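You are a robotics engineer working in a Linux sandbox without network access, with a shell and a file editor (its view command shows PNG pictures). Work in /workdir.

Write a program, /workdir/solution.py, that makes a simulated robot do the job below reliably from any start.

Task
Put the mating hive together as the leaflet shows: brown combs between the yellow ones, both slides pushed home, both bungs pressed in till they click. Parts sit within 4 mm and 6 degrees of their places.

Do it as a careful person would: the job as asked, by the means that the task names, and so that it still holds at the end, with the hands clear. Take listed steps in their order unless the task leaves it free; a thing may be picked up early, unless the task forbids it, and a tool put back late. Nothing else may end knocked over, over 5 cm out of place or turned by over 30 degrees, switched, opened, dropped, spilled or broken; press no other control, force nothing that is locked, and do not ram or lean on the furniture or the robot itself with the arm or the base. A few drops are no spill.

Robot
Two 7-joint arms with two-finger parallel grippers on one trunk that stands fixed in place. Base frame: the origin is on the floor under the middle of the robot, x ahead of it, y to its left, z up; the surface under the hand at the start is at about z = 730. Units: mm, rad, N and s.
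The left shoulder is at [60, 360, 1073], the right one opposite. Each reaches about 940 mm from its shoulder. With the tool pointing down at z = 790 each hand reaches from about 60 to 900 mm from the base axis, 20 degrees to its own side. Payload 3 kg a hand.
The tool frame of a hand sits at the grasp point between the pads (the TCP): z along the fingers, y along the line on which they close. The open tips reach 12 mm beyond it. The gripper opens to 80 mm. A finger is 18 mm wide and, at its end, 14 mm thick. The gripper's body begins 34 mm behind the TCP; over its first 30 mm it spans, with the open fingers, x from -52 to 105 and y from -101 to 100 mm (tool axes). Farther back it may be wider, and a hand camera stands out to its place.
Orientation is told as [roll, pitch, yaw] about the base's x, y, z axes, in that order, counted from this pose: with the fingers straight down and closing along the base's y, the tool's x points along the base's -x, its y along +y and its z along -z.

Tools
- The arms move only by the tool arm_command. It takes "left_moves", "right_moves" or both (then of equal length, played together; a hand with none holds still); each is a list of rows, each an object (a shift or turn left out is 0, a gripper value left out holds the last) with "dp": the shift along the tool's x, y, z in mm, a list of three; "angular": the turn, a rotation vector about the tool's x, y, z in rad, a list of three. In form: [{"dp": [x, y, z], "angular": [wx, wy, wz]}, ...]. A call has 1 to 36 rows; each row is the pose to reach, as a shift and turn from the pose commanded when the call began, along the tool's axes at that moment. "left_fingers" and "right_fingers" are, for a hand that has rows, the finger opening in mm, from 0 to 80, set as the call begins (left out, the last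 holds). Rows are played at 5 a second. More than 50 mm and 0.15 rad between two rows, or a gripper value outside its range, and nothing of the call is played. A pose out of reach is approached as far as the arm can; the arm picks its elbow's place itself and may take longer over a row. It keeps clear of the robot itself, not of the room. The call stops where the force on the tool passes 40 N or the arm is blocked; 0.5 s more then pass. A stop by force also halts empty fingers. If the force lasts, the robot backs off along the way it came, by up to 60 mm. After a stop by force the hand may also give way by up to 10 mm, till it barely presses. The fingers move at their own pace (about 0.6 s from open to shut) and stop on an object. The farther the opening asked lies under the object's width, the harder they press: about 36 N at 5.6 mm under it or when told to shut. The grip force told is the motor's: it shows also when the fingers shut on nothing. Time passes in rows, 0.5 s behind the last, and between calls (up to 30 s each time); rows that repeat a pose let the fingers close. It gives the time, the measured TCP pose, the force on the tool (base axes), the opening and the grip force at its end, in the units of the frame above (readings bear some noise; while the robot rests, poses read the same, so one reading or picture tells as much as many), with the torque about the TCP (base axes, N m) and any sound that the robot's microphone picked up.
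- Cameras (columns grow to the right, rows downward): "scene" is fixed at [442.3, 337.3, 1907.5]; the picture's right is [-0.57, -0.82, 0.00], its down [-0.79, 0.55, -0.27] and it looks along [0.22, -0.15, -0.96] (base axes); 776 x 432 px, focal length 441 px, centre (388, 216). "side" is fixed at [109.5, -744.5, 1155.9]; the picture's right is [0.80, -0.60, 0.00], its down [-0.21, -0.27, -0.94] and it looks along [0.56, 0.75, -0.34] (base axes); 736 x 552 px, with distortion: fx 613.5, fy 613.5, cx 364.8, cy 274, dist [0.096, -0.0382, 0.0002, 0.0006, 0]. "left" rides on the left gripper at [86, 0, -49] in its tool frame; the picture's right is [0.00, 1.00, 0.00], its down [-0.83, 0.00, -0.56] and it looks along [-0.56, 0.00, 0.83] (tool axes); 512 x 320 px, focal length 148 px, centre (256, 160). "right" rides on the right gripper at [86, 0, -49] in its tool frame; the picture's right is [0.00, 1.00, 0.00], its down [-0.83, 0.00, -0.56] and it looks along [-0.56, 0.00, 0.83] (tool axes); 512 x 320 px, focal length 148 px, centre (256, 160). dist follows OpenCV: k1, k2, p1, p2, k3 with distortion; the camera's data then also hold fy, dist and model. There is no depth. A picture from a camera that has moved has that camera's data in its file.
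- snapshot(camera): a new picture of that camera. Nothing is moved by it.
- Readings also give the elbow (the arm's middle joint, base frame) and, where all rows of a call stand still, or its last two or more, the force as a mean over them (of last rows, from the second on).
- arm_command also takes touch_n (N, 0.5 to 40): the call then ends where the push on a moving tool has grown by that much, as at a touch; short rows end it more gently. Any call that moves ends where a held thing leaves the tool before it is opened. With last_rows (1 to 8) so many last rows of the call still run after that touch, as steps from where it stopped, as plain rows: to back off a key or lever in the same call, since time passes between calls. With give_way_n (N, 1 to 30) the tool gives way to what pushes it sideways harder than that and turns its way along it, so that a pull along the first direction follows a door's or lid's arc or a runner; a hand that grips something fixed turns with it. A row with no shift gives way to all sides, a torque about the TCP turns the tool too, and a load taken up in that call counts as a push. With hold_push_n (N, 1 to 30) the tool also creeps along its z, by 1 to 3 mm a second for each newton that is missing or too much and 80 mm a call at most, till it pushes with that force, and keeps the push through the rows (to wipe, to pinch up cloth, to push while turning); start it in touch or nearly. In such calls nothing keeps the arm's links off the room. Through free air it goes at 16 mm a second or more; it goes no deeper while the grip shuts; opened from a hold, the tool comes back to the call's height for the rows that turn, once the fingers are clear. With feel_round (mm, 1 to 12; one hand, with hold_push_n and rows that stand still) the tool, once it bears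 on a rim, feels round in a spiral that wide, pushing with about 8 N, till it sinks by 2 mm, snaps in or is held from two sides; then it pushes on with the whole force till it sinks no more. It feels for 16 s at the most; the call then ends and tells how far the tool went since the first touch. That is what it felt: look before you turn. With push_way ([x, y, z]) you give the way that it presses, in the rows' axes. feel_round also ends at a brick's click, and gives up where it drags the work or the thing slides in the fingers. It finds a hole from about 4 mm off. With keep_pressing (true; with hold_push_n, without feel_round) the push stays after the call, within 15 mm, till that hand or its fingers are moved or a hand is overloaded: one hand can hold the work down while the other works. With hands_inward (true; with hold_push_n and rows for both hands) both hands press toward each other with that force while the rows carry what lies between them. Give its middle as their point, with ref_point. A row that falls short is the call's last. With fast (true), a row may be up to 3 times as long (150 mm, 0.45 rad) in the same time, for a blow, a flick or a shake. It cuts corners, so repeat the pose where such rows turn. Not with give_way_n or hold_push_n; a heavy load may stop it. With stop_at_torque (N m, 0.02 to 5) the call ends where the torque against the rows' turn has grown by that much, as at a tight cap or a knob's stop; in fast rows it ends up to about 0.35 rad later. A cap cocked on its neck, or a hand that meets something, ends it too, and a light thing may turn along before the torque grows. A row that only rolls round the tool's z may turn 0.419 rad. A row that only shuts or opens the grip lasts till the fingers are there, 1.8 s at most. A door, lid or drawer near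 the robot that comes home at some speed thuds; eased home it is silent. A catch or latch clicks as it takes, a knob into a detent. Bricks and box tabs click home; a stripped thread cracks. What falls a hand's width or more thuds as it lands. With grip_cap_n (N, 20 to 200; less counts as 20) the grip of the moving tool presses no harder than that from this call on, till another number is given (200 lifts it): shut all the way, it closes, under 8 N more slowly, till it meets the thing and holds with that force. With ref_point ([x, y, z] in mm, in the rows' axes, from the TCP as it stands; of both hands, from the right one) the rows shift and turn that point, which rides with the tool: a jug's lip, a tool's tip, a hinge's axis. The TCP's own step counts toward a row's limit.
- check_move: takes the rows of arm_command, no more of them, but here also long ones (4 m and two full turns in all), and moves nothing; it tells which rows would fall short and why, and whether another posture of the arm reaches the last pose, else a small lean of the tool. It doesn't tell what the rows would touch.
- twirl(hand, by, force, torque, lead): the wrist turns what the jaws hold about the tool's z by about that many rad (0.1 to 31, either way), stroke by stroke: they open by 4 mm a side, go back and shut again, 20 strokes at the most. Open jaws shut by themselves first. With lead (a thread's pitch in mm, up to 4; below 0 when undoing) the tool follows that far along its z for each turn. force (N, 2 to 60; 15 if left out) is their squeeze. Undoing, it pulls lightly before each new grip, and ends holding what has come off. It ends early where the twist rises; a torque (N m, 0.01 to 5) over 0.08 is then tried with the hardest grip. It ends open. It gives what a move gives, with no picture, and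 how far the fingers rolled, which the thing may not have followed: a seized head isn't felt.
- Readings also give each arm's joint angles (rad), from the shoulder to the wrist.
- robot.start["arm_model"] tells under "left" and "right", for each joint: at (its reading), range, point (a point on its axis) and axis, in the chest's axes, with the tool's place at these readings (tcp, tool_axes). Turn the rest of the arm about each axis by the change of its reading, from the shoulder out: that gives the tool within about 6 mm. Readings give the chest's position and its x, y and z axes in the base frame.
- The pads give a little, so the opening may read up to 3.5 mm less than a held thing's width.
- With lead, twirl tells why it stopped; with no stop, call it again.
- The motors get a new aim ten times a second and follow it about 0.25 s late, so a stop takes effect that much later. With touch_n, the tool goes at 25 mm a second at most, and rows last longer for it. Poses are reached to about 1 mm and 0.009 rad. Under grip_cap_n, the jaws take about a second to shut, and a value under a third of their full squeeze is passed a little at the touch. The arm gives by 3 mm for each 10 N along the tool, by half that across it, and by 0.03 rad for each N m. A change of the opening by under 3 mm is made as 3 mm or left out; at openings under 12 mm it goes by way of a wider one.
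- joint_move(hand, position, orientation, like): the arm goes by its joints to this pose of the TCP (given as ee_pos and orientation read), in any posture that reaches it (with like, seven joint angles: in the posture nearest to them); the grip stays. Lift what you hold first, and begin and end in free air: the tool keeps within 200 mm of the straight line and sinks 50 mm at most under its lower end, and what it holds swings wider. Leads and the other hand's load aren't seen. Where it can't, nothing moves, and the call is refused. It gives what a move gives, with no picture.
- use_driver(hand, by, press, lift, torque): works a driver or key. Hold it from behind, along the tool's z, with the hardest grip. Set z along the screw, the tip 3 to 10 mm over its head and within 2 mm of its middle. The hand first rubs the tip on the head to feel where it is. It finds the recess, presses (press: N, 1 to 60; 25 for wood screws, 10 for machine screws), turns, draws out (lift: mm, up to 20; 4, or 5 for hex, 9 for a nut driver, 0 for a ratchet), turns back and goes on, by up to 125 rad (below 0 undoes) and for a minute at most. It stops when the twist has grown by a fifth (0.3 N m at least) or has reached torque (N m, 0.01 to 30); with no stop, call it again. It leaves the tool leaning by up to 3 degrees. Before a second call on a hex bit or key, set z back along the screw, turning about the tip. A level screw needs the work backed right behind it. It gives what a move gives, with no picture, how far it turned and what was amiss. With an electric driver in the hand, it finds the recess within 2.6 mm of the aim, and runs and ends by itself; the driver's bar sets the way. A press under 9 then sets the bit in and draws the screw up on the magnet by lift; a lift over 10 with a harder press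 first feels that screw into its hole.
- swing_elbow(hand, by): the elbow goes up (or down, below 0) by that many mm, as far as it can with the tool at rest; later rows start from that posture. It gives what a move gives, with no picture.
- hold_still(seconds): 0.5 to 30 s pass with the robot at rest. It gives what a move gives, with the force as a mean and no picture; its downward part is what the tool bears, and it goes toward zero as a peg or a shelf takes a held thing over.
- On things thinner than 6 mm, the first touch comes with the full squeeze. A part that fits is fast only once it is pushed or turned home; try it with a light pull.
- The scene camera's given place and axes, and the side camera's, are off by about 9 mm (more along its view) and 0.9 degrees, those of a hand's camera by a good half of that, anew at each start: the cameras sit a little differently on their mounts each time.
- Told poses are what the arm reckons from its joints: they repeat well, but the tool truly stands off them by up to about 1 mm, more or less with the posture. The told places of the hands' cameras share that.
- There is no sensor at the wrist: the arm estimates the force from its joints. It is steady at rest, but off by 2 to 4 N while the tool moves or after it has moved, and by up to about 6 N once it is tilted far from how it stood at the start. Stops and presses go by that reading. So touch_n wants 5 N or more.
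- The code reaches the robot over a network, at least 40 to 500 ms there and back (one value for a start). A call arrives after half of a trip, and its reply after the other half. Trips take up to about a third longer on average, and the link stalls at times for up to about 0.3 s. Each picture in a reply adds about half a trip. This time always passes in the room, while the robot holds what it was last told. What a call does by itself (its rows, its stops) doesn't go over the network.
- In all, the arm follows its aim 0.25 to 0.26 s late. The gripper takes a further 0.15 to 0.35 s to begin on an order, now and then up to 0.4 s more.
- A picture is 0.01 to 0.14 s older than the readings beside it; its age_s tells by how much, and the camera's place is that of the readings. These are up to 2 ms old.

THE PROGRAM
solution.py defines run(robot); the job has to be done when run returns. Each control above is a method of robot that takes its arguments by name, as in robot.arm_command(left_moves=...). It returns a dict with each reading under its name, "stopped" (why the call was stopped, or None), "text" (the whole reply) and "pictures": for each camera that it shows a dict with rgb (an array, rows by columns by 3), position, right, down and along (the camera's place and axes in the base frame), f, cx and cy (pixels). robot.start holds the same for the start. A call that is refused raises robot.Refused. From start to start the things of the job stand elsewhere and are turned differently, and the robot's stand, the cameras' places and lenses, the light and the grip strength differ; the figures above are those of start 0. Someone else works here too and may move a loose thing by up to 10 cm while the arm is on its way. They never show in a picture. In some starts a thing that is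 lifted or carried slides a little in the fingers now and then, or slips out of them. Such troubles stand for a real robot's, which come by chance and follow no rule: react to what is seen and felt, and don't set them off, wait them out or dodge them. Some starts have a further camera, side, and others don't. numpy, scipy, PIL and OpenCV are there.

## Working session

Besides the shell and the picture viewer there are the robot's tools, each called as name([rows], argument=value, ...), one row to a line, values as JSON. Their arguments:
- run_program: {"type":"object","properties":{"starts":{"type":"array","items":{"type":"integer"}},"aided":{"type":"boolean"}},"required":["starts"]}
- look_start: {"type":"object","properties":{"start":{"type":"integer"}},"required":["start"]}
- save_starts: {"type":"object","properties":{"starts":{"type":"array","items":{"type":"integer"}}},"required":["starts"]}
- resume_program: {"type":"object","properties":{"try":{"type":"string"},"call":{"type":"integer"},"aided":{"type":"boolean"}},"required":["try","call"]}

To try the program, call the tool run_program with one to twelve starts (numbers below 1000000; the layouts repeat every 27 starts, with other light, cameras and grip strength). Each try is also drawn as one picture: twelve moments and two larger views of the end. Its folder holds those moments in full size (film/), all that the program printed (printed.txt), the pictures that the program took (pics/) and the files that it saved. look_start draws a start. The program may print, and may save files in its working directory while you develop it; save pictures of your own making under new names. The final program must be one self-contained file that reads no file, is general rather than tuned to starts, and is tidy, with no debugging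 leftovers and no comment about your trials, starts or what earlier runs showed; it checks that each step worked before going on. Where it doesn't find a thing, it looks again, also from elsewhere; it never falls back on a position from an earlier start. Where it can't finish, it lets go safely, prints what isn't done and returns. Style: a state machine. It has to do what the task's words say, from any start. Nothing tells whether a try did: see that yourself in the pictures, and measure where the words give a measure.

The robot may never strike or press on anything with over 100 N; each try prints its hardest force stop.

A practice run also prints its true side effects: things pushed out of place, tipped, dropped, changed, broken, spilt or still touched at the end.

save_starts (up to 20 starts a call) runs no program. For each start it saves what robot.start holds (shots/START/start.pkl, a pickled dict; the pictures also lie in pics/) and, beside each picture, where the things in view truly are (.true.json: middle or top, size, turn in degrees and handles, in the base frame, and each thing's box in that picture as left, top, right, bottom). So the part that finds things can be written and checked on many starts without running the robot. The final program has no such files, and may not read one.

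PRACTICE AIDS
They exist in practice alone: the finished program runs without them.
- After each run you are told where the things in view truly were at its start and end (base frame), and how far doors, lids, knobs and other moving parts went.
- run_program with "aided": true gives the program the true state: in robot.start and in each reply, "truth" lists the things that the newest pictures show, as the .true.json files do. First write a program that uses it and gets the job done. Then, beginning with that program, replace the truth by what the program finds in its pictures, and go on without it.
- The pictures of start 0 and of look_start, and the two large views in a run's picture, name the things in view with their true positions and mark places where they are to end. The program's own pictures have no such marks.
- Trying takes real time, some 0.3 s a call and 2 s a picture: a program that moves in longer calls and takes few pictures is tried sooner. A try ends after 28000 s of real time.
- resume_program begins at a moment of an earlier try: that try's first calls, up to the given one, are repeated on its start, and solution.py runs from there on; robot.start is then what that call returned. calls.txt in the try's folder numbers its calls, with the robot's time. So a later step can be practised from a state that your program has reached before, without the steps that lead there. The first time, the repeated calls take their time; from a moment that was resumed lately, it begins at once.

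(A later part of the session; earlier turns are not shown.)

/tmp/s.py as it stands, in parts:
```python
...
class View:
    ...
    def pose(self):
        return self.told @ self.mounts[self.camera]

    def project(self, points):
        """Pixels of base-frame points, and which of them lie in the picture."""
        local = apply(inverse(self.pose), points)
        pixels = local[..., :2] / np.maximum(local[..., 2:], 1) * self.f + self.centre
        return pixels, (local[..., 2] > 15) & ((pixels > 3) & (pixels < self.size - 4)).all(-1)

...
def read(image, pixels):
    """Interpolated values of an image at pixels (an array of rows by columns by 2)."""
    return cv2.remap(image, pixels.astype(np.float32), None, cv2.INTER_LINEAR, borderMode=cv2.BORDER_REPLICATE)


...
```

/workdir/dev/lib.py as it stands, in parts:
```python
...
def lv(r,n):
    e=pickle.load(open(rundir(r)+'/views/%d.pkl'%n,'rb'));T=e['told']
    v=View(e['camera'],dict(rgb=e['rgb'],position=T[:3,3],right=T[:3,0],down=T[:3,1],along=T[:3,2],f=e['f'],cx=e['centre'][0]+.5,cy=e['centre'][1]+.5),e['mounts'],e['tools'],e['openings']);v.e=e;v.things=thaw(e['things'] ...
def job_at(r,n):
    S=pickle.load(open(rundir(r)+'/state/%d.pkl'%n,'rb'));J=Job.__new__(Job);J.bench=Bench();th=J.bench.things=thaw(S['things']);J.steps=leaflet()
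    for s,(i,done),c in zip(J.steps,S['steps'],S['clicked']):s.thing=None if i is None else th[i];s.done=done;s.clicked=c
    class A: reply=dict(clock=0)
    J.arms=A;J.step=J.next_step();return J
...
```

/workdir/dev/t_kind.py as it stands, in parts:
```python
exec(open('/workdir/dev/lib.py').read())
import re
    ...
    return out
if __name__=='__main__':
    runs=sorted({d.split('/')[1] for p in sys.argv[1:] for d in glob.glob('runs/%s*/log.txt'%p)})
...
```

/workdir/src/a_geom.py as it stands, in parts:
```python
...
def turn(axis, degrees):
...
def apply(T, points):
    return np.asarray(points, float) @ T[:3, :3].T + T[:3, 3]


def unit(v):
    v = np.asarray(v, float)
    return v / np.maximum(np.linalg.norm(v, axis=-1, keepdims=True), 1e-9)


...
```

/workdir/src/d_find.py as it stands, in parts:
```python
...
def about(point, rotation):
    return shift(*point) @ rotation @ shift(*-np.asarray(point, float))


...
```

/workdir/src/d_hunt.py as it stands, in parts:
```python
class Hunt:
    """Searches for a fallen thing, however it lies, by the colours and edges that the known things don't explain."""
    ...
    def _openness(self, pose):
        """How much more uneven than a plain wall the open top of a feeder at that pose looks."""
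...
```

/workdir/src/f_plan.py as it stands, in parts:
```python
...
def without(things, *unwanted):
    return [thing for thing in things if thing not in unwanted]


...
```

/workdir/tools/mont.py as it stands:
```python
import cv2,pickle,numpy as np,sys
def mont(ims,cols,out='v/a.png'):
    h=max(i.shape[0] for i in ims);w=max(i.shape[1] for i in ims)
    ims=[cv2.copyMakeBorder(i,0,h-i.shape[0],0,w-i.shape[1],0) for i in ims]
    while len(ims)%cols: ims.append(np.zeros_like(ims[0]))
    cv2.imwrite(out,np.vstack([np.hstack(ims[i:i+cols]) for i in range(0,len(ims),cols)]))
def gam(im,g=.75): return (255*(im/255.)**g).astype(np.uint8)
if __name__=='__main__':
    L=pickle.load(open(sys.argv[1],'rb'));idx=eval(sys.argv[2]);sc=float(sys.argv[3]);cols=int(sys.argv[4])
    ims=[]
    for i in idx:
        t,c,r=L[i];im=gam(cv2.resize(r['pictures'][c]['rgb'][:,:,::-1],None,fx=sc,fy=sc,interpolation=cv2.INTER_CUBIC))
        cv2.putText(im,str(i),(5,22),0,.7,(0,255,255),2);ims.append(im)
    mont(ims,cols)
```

```bash
cd /workdir; for s in 251 252 253 254 256 258 262 267; do echo "== $s"; sed -n '/^DROP/,$p' runs/046_start$s/log.txt | grep -E '^DROP|^feeder|fallen|   plan|GIVEN|Error|^PLAN|line ' | grep -v '^PLAN \[brown' | cut -c1-150 | head -16; done
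```

```text
== 251
DROP feeder 10 20 [ 668. -315.  942.]
feeder: dropped on purpose
   fallen v[164, 166, 168, 170] feeder (560.8 -445.9 751.6 y113.1 l89.9) m0.72 w0.67 p1.34 err[-1.4 -2.  -1.3] yaw113/-68 tilt89 True
   fallen v[173, 175, 177, 179] feeder (590.5 -380.5 749.9 y112.5 l87.4) m0.70 w0.64 p1.75 err[ 0.4 -0.2 -0.9] yaw112/-68 tilt89 True
PLAN [feeder] #179 396s cpu72
   plan PULL feeder right (590.5 -380.5 749.9 y112.5 l87.4) [ 608. -426.  775.] [-74.   6.   0.] tilt 12
PLAN [feeder] #188 446s cpu188
   plan feeder left (518.9 -374.5 753.1 y75.7 l90.0) -> (540.8 -120.0 781.1 y90.0 l90.0) grip [ 0. 40. 11.] cant -28 tilt 45
feeder: the left arm stopped: stopped in row 7 (left hand): the force on the tool passed its limit at 53 N (the readings are from after the stop) (han
PLAN [feeder] #217 519s cpu196
   plan feeder left (519.8 -374.1 753.1 y91.7 l90.0) -> (540.8 -120.0 781.1 y90.0 l90.0) grip [ 0. 40. 11.] cant -28 tilt 45
feeder: the left arm stopped: stopped in row 7 (right hand): the force on the tool passed its limit at 53 N (the readings are from after the stop) (ha
PLAN [feeder] #220 536s cpu201
   plan feeder left (519.8 -374.1 753.1 y91.7 l90.0) -> (540.8 -120.0 781.1 y90.0 l90.0) grip [ 0. 40. 11.] cant -28 tilt 45
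feeder: the left arm stopped: stopped in row 4 (right hand): the force on the tool passed its limit at 62 N (the readings are from after the stop) (ha
PLAN [feeder] #248 605s cpu208
== 252
== 253
DROP feeder 11 19 [ 691. -136.  943.]
feeder: dropped on purpose
   fallen v[176, 178, 180, 182] feeder (620.1 -197.3 750.1 y92.4 l86.6) m0.73 w0.69 p1.57 err[ 1.2  0.9 -0. ] yaw92/-84 tilt89 True
   fallen v[185, 187, 189, 191] feeder (620.2 -198.0 750.6 y106.4 l87.5) m0.69 w0.63 p1.89 err[ 0.9  0.1 -0.2] yaw106/-84 tilt89 True
PLAN [feeder] #191 432s cpu93
   plan PULL feeder right (620.2 -198.0 750.6 y106.4 l87.5) [ 625. -247.  776.] [-89.  37.   0.] tilt 12
PLAN [feeder] #200 482s cpu160
   plan feeder left (532.1 -161.6 753.1 y107.8 l90.0) -> (620.0 80.0 730.0 y150.0 l0.0) grip [ 0. 44. 49.] cant -28 tilt 60
PLAN [feeder] #219 531s cpu166
   plan feeder right (621.9 79.9 730.0 y147.8 l0.0) -> (799.5 -95.6 747.0 y95.0 l0.1) grip [ 0.  0. 93.]  tilt 24
DROP feeder 9 19 [665.  40. 943.]
feeder: dropped on purpose
   fallen v[237, 239, 241, 243] feeder (595.3 61.0 749.2 y146.4 l86.1) m0.79 w0.77 p1.24 err[ 0.5  0.2 -0.4] yaw146/-39 tilt89 True
   fallen v[246, 248, 250, 252] feeder (595.2 60.9 749.6 y148.5 l86.7) m0.73 w0.69 p1.34 err[ 0.4 -0.  -0.6] yaw148/-39 tilt89 True
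PLAN [feeder] #252 629s cpu205
   plan PULL feeder right (595.2 60.9 749.6 y148.5 l86.7) [633.  30. 776.] [-97.  30.   0.] tilt 0
== 254
DROP feeder 10 18 [ 688. -174.  942.]
feeder: dropped on purpose
   fallen v[170, 172, 174, 176] feeder (766.0 -137.7 777.6 y-155.3 l87.5) m0.80 w0.78 p1.06 err[ 1.5 -0.4 -1.3] yaw-155/-155 tilt89 True
   fallen v[179, 181, 183, 185] feeder (764.9 -137.6 778.0 y-154.9 l87.9) m0.73 w0.67 p1.12 err[ 0.7 -0.2 -1.2] yaw-154/-155 tilt89 True
PLAN [feeder] #185 426s cpu92
   plan feeder right (764.9 -137.6 778.0 y-154.9 l87.9) -> (590.0 -40.0 730.0 y-150.0 l0.0) grip [  0. -43.  49.]  tilt 60
PLAN [feeder] #202 484s cpu98
   plan feeder right (589.0 -41.7 730.0 y-150.0 l0.0) -> (732.0 -75.7 746.9 y-90.1 l0.1) grip [ 0.  0. 91.]  tilt 0
DROP feeder 10 21 [652. -35. 942.]
feeder: dropped on purpose
   fallen v[217, 219, 221, 223] feeder (843.4 321.3 995.1 y151.4 l110.8) m0.61 w0.50 p0.03 err[606.5 259.9 864.6] yaw151/98 tilt29 False
   fallen v[226, 228, 230, 232] feeder (1034.1 314.1 752.2 y0.7 l82.2) m0.63 w0.53 p0.22 err[770.4 294.9 645.9] yaw0/97 tilt29 False
   fallen v[236, 238, 240, 242, 244, 248, 250, 252, 254, 256] feeder (936.6 319.0 764.2 y-64.7 l82.5) m0.59 w0.41 p0.39 err[770.2 293.2 657.6] yaw-64/
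   fallen v[259, 261, 263, 265] feeder (942.8 316.6 757.4 y-7.6 l88.2) m0.53 w0.38 p0.47 err[776.9 293.4 646. ] yaw-7/96 tilt29 False
feeder: the feeder isn't where it was
   fallen v[273, 275, 277, 279] feeder (963.4 314.9 799.6 y-55.1 l72.5) m0.37 w0.34 p0.04 err[726.7 252.3 701.4] yaw-55/96 tilt29 False
== 256
DROP feeder 11 19 [ 674. -120.  943.]
feeder: dropped on purpose
   fallen v[132, 134, 136, 138] feeder (853.5 167.4 883.6 y-6.9 l23.3) m0.55 w0.51 p-0.00 err[843.9 675.7 905.8] yaw-6/-132 tilt89 False
   fallen v[142, 144, 146, 148] feeder (583.3 -420.9 882.1 y-159.0 l73.0) m0.51 w0.48 p-0.02 err[535.2 132.  873.6] yaw-158/-132 tilt89 False
   fallen v[151, 153, 155, 157, 159, 162, 164, 166, 168, 170] feeder (975.8 207.2 763.0 y29.9 l81.3) m0.67 w0.48 p0.29 err[995.3 720.5 747.4] yaw29/-1
   fallen v[173, 175, 177, 179] feeder (1027.8 251.4 791.3 y177.9 l85.4) m0.36 w0.35 p-0.01 err[999.  712.3 772.3] yaw177/-132 tilt89 False
feeder: the feeder isn't where it was
   fallen v[187, 192, 194, 196] feeder (847.5 268.7 868.5 y-19.7 l138.9) m0.67 w0.44 p0.04 err[816.  746.5 808.4] yaw-19/-132 tilt89 False
   fallen v[199, 201, 203, 205] feeder (1078.2 202.4 750.9 y-166.5 l61.8) m0.55 w0.42 p0.15 err[1006.   716.3  751.1] yaw-166/-132 tilt89 False
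   fallen v[208, 210, 212, 214, 216, 219, 221, 223, 225, 227] feeder (1063.9 223.7 792.2 y-167.8 l101.1) m0.61 w0.53 p0.32 err[986.6 733.7 759.7] yaw-
   fallen v[230, 232, 234, 236] feeder (979.4 219.2 757.0 y92.5 l89.7) m0.58 w0.47 p0.13 err[999.4 733.  734.3] yaw92/-132 tilt89 False
feeder: the feeder isn't where it was
   fallen v[244, 249, 251, 253] feeder (839.3 157.1 867.1 y-46.7 l33.9) m0.57 w0.41 p0.10 err[837.7 667.3 884.9] yaw-46/-132 tilt89 False
   fallen v[256, 258, 260, 262] feeder (802.5 114.8 738.8 y-16.3 l72.2) m0.54 w0.46 p-0.40 err[726.6 625.4 730.8] yaw-16/-132 tilt89 False
   fallen v[265, 267, 269, 271, 273, 276, 278, 280, 282, 284] feeder (1025.1 255.4 751.9 y-149.6 l87.7) m0.62 w0.46 p0.13 err[998.4 716.3 730.9] yaw-1
   fallen v[287, 289, 291, 293] feeder (1027.9 269.2 779.4 y-144.8 l98.8) m0.80 w0.51 p0.05 err[1010.3  732.   748.9] yaw-144/-132 tilt89 False
== 258
DROP feeder 12 24 [ 689. -352.  943.]
feeder: dropped on purpose
   fallen v[159, 161, 163, 165] feeder (613.5 -413.3 750.9 y95.3 l88.7) m0.75 w0.73 p1.39 err[-1.5  0.2 -1. ] yaw95/73 tilt89 True
   fallen v[168, 170, 172, 174] feeder (676.2 -380.2 750.0 y63.6 l87.3) m0.72 w0.67 p1.70 err[-0.5  0.9 -0.7] yaw63/73 tilt89 True
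PLAN [feeder] #174 439s cpu81
feeder: no way to do it
PLAN [feeder] #200 527s cpu166
feeder: no way to do it
GIVEN UP feeder
== 262
DROP feeder 8 19 [ 704. -261.  942.]
feeder: dropped on purpose
   fallen v[132, 134, 136, 138] feeder (681.2 -419.9 749.1 y-172.8 l86.2) m0.74 w0.70 p1.42 err[-0.8  0.3 -0.7] yaw-172/3 tilt89 True
   fallen v[141, 143, 145, 147] feeder (681.2 -420.4 749.7 y-167.3 l87.2) m0.74 w0.70 p1.62 err[-0.7 -0.1 -0.9] yaw-167/3 tilt89 True
PLAN [feeder] #147 322s cpu73
   plan PULL feeder right (681.2 -420.4 749.7 y-167.3 l87.2) [ 730. -418.  775.] [-196.   -2.    0.] tilt 12
PLAN [feeder] #156 375s cpu134
   plan feeder right (487.5 -421.5 753.1 y-172.4 l90.0) -> (540.8 -80.0 781.1 y-90.0 l90.0) grip [  0. -40.  11.] cant -20 tilt 15
PLAN [feeder] #173 412s cpu144
   plan feeder left (543.7 -93.1 781.1 y-91.2 l90.0) -> (540.8 -80.0 781.1 y-90.0 l90.0) grip [  0. -43.  49.]  tilt 0
PLAN [feeder] #191 452s cpu156
   plan feeder right (541.5 -80.5 781.1 y-89.9 l90.0) -> (590.0 -40.0 730.0 y-150.0 l0.0) grip [  0. -43.  49.]  tilt 60
PLAN [feeder] #209 492s cpu159
   plan feeder right (590.7 -40.2 730.0 y-150.1 l0.0) -> (729.8 -84.7 746.9 y-90.1 l0.0) grip [ 0.  0. 92.]  tilt 8
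DROP feeder 9 21 [646. -37. 942.]
feeder: dropped on purpose
== 267
DROP feeder 10 24 [ 720. -405.  942.]
feeder: dropped on purpose
   fallen v[145, 147, 149, 151] feeder (718.5 -428.4 750.9 y-139.3 l87.4) m0.77 w0.71 p1.47 err[-1.4  0.6  0.1] yaw-139/87 tilt89 True
   fallen v[154, 156, 158, 160] feeder (718.4 -428.4 752.4 y-100.0 l89.8) m0.70 w0.62 p1.81 err[-1.4  0.5 -0.4] yaw-99/87 tilt89 True
PLAN [feeder] #160 370s cpu78
   plan PULL feeder right (718.4 -428.4 752.4 y-100.0 l89.8) [ 768. -431.  776.] [-134.  -89.    0.] tilt 12
PLAN [feeder] #169 423s cpu170
   plan PULL feeder right (584.7 -516.8 753.1 y162.9 l90.0) [ 634. -520.  776.] [-100.   10.    0.] tilt 12
PLAN [feeder] #178 469s cpu271
   plan feeder right (487.3 -507.1 753.1 y162.7 l90.0) -> (540.8 40.0 781.1 y90.0 l90.0) grip [ 0. 40. 11.] cant 20 tilt 15
PLAN [feeder] #196 514s cpu281
   plan feeder right (536.5 45.7 781.1 y91.8 l90.0) -> (540.8 40.0 781.1 y90.0 l90.0) grip [ 0. 43. 49.]  tilt 0
feeder: the feeder isn't where it was
   fallen v[208, 210, 212, 214] feeder (540.3 48.4 775.0 y-87.6 l89.1) m0.74 w0.68 p1.08 err[ 0.5  0.5 -3.2] yaw-87/-87 tilt180 True
   fallen v[217, 219, 221, 223] feeder (540.2 48.4 776.7 y-87.7 l90.1) m0.62 w0.59 p1.32 err[ 0.4  0.4 -2.4] yaw-87/-87 tilt180 True
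PLAN [feeder] #223 604s cpu322
```

```bash
cd /workdir; dev/sm 046 8 | sed -n '/252/,/253/p' | head -14; tail -5 runs/046_start252/log.txt | cut -c1-250; dev/lg 046_start251 188 8 | cut -c1-420; sed -n '/#223 604s/,$p' runs/046_start267/log.txt | grep -E '^DROP|^feeder|   plan|GIVEN|Error' | cut -c1-150 | head
```

```text
== 046_start252 PLAN#254 643s
   CARRY#80 entrance slide: the held thing left the tool
   fallen v[89, 91, 93, 95] gate (600.3 22.5 732.0 y15.6 l90.0) m0.76 w0.70 p1.90 err[ 0.5  0.3 -0.2] yaw15/112 t
   found gate (600.3 22.5 732.0 y15.6 l90.0) m0.76 w0.70 err[ 0.5  0.3 -0.2] yaw15/112 tilt90
   GRIP#180 feeder: row 1 steps farther than a row can
   fallen v[192, 194, 196, 198] feeder (738.1 -326.6 770.5 y175.8 l93.5) m0.66 w0.59 p1.33 err[-0.1  0.  -0.5] ya
   fallen v[201, 203, 205, 207] feeder (737.6 -325.3 772.0 y168.3 l95.6) m0.67 w0.64 p1.70 err[ 0.2  1.7 -0.8] ya
   found feeder (737.6 -325.3 772.0 y168.3 l95.6) m0.67 w0.64 err[ 0.2  1.7 -0.8] yaw168/-8 tilt101
   APPROACH#243 feeder: out of reach++++
== 046_start253 PLAN#325 823s
   fallen v[246, 248, 250, 252] feeder (595.2 60.9 749.6 y148.5 l86.7) m0.73 w0.69 p1.34 err[ 0.4 -0.  -0.6] yaw1
   found feeder (595.2 60.9 749.6 y148.5 l86.7) m0.73 w0.69 err[ 0.4 -0.  -0.6] yaw148/-39 tilt89
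== 046_start254 PLAN#431 1328s
   APPROACH#24 floor slide: the body isn't where it was
     #254 643s r 29r {'right_fingers': 78.0} [540.9, -5.9, 970.7] F[-1.3, -1.0, -1.2] op77.8 ['right hand out of reach, approached as far as the arm can: row 3 (row 3: joint 5, 6 at its end (1 is at the shoulder); short by 2.0 mm and 0.105 rad)'] 
feeder: the right arm stopped: out of reach
GIVEN UP feeder
CHOOSE [feeder] #254 643s cpu324
PLAN [brown comb 2] #254 643s cpu324
PLAN [feeder] #188 446s cpu188
   plan feeder left (518.9 -374.5 753.1 y75.7 l90.0) -> (540.8 -120.0 781.1 y90.0 l90.0) grip [ 0. 40. 11.] cant -28 tilt 45
APPROACH [feeder] #188 446s cpu194
     #190 464s l 36r {fingers: 78.0} [475.3, -158.6, 1060.2] F[0.3, 0.7, -2.0] op80.1  
     #191 466s l 17r {fingers: 78.0} [474.1, -287.6, 1062.8] F[-1.9, 4.1, -6.0] op80.1 [stopped in row 7 (left hand): the force on the tool passed its limit at 53 N (the readings are from after the st
feeder: the left arm stopped: stopped in row 7 (left hand): the force on the tool passed its limit at 53 N (the readings are from after the stop) (hand on the other arm); the commanded pose is now the
RECOVER [feeder] #191 466s cpu194
   TRUE [(feeder, [537.0, -421.0, 753.0], -69.0, 89)]
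   plan feeder left (540.2 48.4 776.7 y-87.7 l90.1) -> (590.0 40.0 730.0 y-30.0 l0.0) grip [  0. -43.  49.]  tilt 60
   plan feeder left (535.4 48.9 775.1 y-87.7 l91.3) -> (540.8 40.0 781.1 y-90.0 l90.0) grip [  0. -43.  49.]  tilt 0
   plan feeder left (540.6 40.2 781.1 y-90.2 l90.0) -> (590.0 40.0 730.0 y-30.0 l0.0) grip [  0. -43.  49.]  tilt 60
   plan feeder right (589.6 39.9 730.0 y-29.9 l0.0) -> (730.2 -115.4 747.0 y-89.9 l0.0) grip [ 0.  0. 92.]  tilt 8
feeder: the feeder isn't where it was
   plan feeder right (563.7 -6.2 778.7 y-29.8 l88.0) -> (590.0 -320.0 730.0 y30.0 l0.0) grip [  0. -40.  87.] cant 28 tilt 60
   plan feeder right (579.5 -322.1 730.0 y39.8 l0.0) -> (730.2 -115.4 747.0 y90.1 l0.0) grip [ 0.  0. 92.]  tilt 8
DROP feeder 10 19 [ 632. -257.  942.]
feeder: dropped on purpose
feeder: the feeder isn't where it was
```

```bash
cd /workdir; sed -n '/^GRIP \[feeder\] #180/,/^SEARCH/p' runs/046_start252/log.txt | cut -c1-330 | head -14; grep -B6 'GRIP \[feeder\] #180' runs/046_start252/log.txt | cut -c1-200; sed -n '/^CHOOSE \[feeder\] #207/,$p' runs/046_start252/log.txt | grep -v "miss\|TRUE" | cut -c1-330 | head -42
```

```text
GRIP [feeder] #180 401s cpu60
     #181 404s r 6r  [595.4, -440.5, 849.6] F[-2.5, -0.1, 0.9] op29.9  
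   see v[182] feeder m0.67 w0.60 n240 g0.7 d[-0.1  0.2 -0. ] 0.0deg err[-0.7  0.6  0.2] yaw-103/-104 tilt0
     #183 407s r 13r {'touch_n': 9} [596.1, -440.6, 821.7] F[-1.1, -0.4, 1.0] op29.9  
     #184 409s r 4r {'right_fingers': 0.0} [596.0, -440.7, 821.6] F[-1.2, 0.0, 0.9] op7.9  
     #185 412s r 8r  [595.7, -440.5, 843.6] F[-0.8, 0.3, -2.0] op7.9  
     #186 414s r 9r  [606.6, -418.3, 978.5] F[-1.6, 0.6, 1.6] op0.0 ['heard: thud', 'stopped in row 8 (right hand): the held thing left the tool; the commanded pose is now the measured one'] 
feeder: row 1 steps farther than a row can; nothing moved
RECOVER [feeder] #187 414s cpu60
   TRUE [('feeder', [751.0, -373.0, 768.0], 3.0, 104)]
     #189 416s r 4r {'right_fingers': 0.0} [606.4, -418.4, 978.5] F[-2.1, 0.4, 1.6] op0.0  
     #190 418s r 4r {'right_fingers': 30.0} [606.4, -418.4, 978.5] F[-2.0, 0.5, 1.9] op29.9  
SEARCH [feeder] #190 418s cpu60
PLAN [feeder] #176 395s cpu59
   plan feeder right (596.1 -441.3 730.0 y-103.6 l0.0) -> (730.0 -166.6 747.0 y-90.3 l0.0) grip [ 0.  0. 92.]  tilt 8
APPROACH [feeder] #176 395s cpu59
     #177 397s l 2r {'left_fingers': 80.0} [490.8, 399.7, 1060.3] F[-0.6, -0.9, 0.4] op79.9  
     #178 401s r 17r {'right_fingers': 30.0} [595.4, -441.5, 891.3] F[-1.5, 1.0, -0.8] op29.9  
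   see v[179, 180] feeder m0.74 w0.68 n240 g1.0 d[ 0.2  0.7 -0. ] 0.1deg err[-0.6  0.4  0.2] yaw-103/-104 tilt0
GRIP [feeder] #180 401s cpu60
CHOOSE [feeder] #207 481s cpu97
PLAN [feeder] #207 481s cpu97
   plan PULL feeder right (737.6 -325.3 772.0 y168.3 l95.6) [ 751. -372.  791.] [-21. -67.   0.] tilt 0
PULL [feeder] #207 481s cpu202
     #208 519s r 32r {'right_fingers': 0.0} [751.1, -373.1, 883.1] F[-1.6, -0.6, 0.7] op0.0  
   see v[209, 210] feeder m0.66 w0.57 n238 g1.1 d[ 1.5 -0.1 -1.2] 2.4deg err[ 1.7  1.6 -2. ] yaw178/-8 tilt101
     #211 522s r 9r  [752.7, -372.3, 813.4] F[-1.8, -1.0, 1.0] op0.0  
     #212 525s r 23r {'touch_n': 7} [753.0, -372.2, 805.2] F[-1.4, -1.0, 1.6] op0.0 ['stopped in row 13 (right hand): TOUCH'] 
     #213 529s r 15r {'hold_push_n': 12} [730.5, -439.4, 788.4] F[-1.5, -0.3, 3.4] op0.0  
     #214 531s r 8r  [730.1, -439.9, 857.1] F[-1.7, 1.0, -1.9] op0.0  
   see v[215, 216] feeder m0.63 w0.51 n258 g0.9 d[11.9  7.3 -0. ] 0.8deg err[1.1 2.7 0.1] yaw33/-164 tilt89
PLAN [feeder] #216 531s cpu202
   plan PULL feeder right (728.2 -385.1 753.1 y33.5 l90.0) [ 742. -432.  776.] [-208.  -48.    0.] tilt 12
PULL [feeder] #216 531s cpu311
     #217 564s r 6r {'right_fingers': 0.0} [742.5, -432.6, 870.1] F[-1.1, -0.5, 0.7] op0.0  
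   see v[218, 219] feeder m0.64 w0.50 n226 g1.2 d[-0.5 -0.1 -0. ] 0.1deg err[0.5 2.6 0.1] yaw-82/-164 tilt89
     #220 567s r 9r  [741.2, -432.0, 800.1] F[-1.8, 0.3, 1.1] op0.0  
     #221 571s r 23r {'touch_n': 7} [741.6, -431.9, 790.1] F[-1.4, -0.1, 1.8] op0.0 ['stopped in row 13 (right hand): TOUCH'] 
     #222 578s r 36r {'hold_push_n': 12} [542.5, -478.4, 790.0] F[4.0, 1.1, 11.1] op0.0  
     #223 580s r 3r {'hold_push_n': 12} [535.8, -479.7, 790.2] F[1.9, 0.4, 11.2] op0.0  
     #224 582s r 8r  [535.0, -479.6, 854.2] F[-2.8, -1.7, -0.6] op0.0  
   see v[225, 226] feeder m0.60 w0.54 n256 g1.2 d[-0.2  0.1 -0. ] 0.2deg err[0.5 2.9 0.1] yaw-93/-164 tilt89
PLAN [feeder] #226 582s cpu311
   plan feeder right (521.4 -432.9 753.1 y-93.2 l90.0) -> (639.2 -0.0 781.1 y90.0 l90.0) grip [  0. -44.  49.] cant 20 tilt 30
APPROACH [feeder] #226 582s cpu316
     #227 592s r 19r {'right_fingers': 78.0} [480.4, -506.4, 830.1] F[-2.1, 0.0, -3.2] op77.8  
   see v[228, 229] feeder m0.63 w0.54 n255 g1.1 d[0.9 0.6 0. ] 0.1deg err[1.4 3.6 0.1] yaw-4/-164 tilt89
GRIP [feeder] #229 592s cpu316
     #230 594s r 6r  [480.9, -506.1, 787.8] F[-1.6, 0.0, -1.7] op77.8  
   see v[231] feeder m0.52 w0.43 n233 g0.8 d[0.2 0.  0. ] 0.1deg err[1.5 3.6 0.1] yaw14/-164 tilt89
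     #232 600s r 19r {'touch_n': 9} [494.3, -491.8, 753.1] F[-2.0, -1.4, -4.2] op77.8  
     #233 601s r 4r {'right_fingers': 0.0} [494.5, -492.1, 755.0] F[-2.3, -0.1, 0.2] op51.5  
CARRY [feeder] #233 601s cpu316
     #234 604s r 8r  [494.4, -492.0, 776.6] F[-0.9, 0.2, -4.3] op46.1  
     #235 612s r 36r  [507.3, -114.2, 842.3] F[-1.3, -1.1, -3.0] op46.1  
     #236 615s r 13r  [589.4, 0.0, 842.9] F[-1.5, -1.9, -1.6] op46.1  
INSERT [feeder] #236 615s cpu316
   see v[237, 238] feeder(held) m0.53 w0.47 n254 g0.6 d[-6.5  1.   2.7] 6.6deg err[-4.3  4.8 -4.2] yaw88/-94 tilt172
     #239 623s r 15r {'touch_n': 7} [588.5, 1.3, 830.4] F[0.8, -0.2, 1.6] op46.1  
RELEASE [feeder] #239 623s cpu320
     #240 625s r 4r {'right_fingers': 78.0} [588.6, 1.1, 829.5] F[-0.1, -0.3, -0.1] op77.8  
     #241 627s r 7r  [584.7, 0.7, 880.1] F[-1.2, -1.5, -1.9] op77.8  
```

```bash
cd /workdir; sed -n '/#241 627s/,$p' runs/046_start252/log.txt | grep -v "miss\|TRUE" | cut -c1-300 | head -16; cat > dev/t_open.py <<'E'
exec(open('/workdir/dev/lib.py').read())
import re
EP=[]
for f in sorted(glob.glob('runs/04[5-9]*/log.txt')):
    r=f.split('/')[1];L=open(f).read()
    for m in re.finditer(r'fallen v\[([\d, ]+)\] feeder \(\S+ \S+ \S+ y\S+ l(\d+)[^\n]*True\n(?:[^\n]*\n){0,12}?(?:CHOOSE) \[[^\]]*\] #(\d+)',L):
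        if int(m[2])>20: EP.append((r,[int(n) for n in m[1].split(',')],int(m[3])))
if __name__=='__main__':
  rows=[]
  for r,ns,st in EP:
    V=[lv(r,n) for n in ns];th=job_at(r,st).bench.things;f=[t for t in th if t.kind=='feeder'][0];H=Hunt('feeder',V,without(th,f))
    P=[f.pose@about(f.shape.middle,turn('x',a)) for a in (0,90,180,270)]
    print(len(rows),r,ns,np.round([H._openness(p) for p in P],2))
    ims=[]
    for p in P:
        pts=apply(p,np.stack(np.meshgrid(np.linspace(-56,56,224),np.linspace(-27,27,100),[98.4]),-1)[:,:,0][...,[1,0,2]])
        v=max(V,key=lambda v:unit(v.pose[:3,3]-pts[50,112])@p[:3,2]);im=read(v.rgb,v.project(pts)[0])[:,:,::-1];im=np.clip(im/np.median(im)*150,0,255).astype('u1').copy()
        cv2.putText(im,'%.2f'%(unit(v.pose[:3,3]-pts[50,112])@p[:3,2]),(2,12),0,.45,(0,0,255),1);ims.append(im)
    rows.append(np.hstack(ims))
  cv2.imwrite('/tmp/a.png',np.vstack(rows))
E
OMP_NUM_THREADS=1 python dev/t_open.py
```

```text
     #241 627s r 7r  [584.7, 0.7, 880.1] F[-1.2, -1.5, -1.9] op77.8  
CHECK [feeder] #241 627s cpu320
   see v[242, 243] feeder m0.54 w0.41 n291 g1.4 d[ 0.1 -6.3 -0. ] 0.6deg err[  0.1  -0.3 -15.9] yaw90/-94 tilt172
CHOOSE [feeder] #243 627s cpu320
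PLAN [feeder] #243 627s cpu320
   plan feeder right (639.3 -5.8 781.1 y90.6 l90.0) -> (590.0 -200.0 730.0 y0.0 l0.0) grip [  0. -40.  87.] cant 20 tilt 60
APPROACH [feeder] #243 627s cpu322
     #244 633s r 34r {'right_fingers': 78.0} [574.0, -0.3, 906.2] F[0.6, -0.6, -0.9] op77.8 ['right hand out of reach, approached as far as the arm can: row 9 (row 9: joint 5, 6 at its end (1 is at the shoulder); short by 2.0 mm and 0.052 rad)'] 
feeder: the right arm stopped: out of reach
RECOVER [feeder] #244 633s cpu322
     #246 634s r 9r  [564.1, -1.5, 924.1] F[-1.2, 0.0, -2.3] op77.8 ['right hand out of reach, approached as far as the arm can: row 3 (row 3: joint 5, 6 at its end (1 is at the shoulder); short by 8.0 mm and 0.017 rad)'] 
feeder: the right arm stopped: out of reach
RECOVER [feeder] #246 634s cpu322
     #248 636s r 9r  [553.4, -1.9, 942.7] F[-1.7, 0.1, -2.0] op77.8 ['right hand out of reach, approached as far as the arm can: row 3 (row 3: joint 5, 6 at its end (1 is at the shoulder); short by 9.0 mm and 0.017 rad)'] 
feeder: the right arm stopped: out of reach
RECOVER [feeder] #248 636s cpu322
0 045_start250 [227, 229, 231, 233] [ 0.02 -0.01  0.05  0.08]
1 046_start251 [164, 166, 168, 170] [ 0.    0.01 -0.11  0.  ]
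2 046_start252 [192, 194, 196, 198] [ 0.04 -0.89 -0.14  0.  ]
3 046_start253 [176, 178, 180, 182] [ 0.   -0.11 -0.15  0.  ]
4 046_start253 [237, 239, 241, 243] [ 0.    0.   -0.09 -0.02]
5 046_start254 [170, 172, 174, 176] [ 0.   -0.96  0.    0.  ]
6 046_start258 [159, 161, 163, 165] [ 0.    0.12 -0.07  0.  ]
7 046_start262 [132, 134, 136, 138] [ 0.18 -0.01 -0.03  0.  ]Traceback (most recent call last):
  File "/workdir/dev/t_open.py", line 11, in <module>
    V=[lv(r,n) for n in ns];th=job_at(r,st).bench.things;f=[t for t in th if t.kind=='feeder'][0];H=Hunt('feeder',V,without(th,f))
                                                           ~~~~~~~~~~~~~~~~~~~~~~~~~~~~~~~~~~~^^^
IndexError: list index out of range
```

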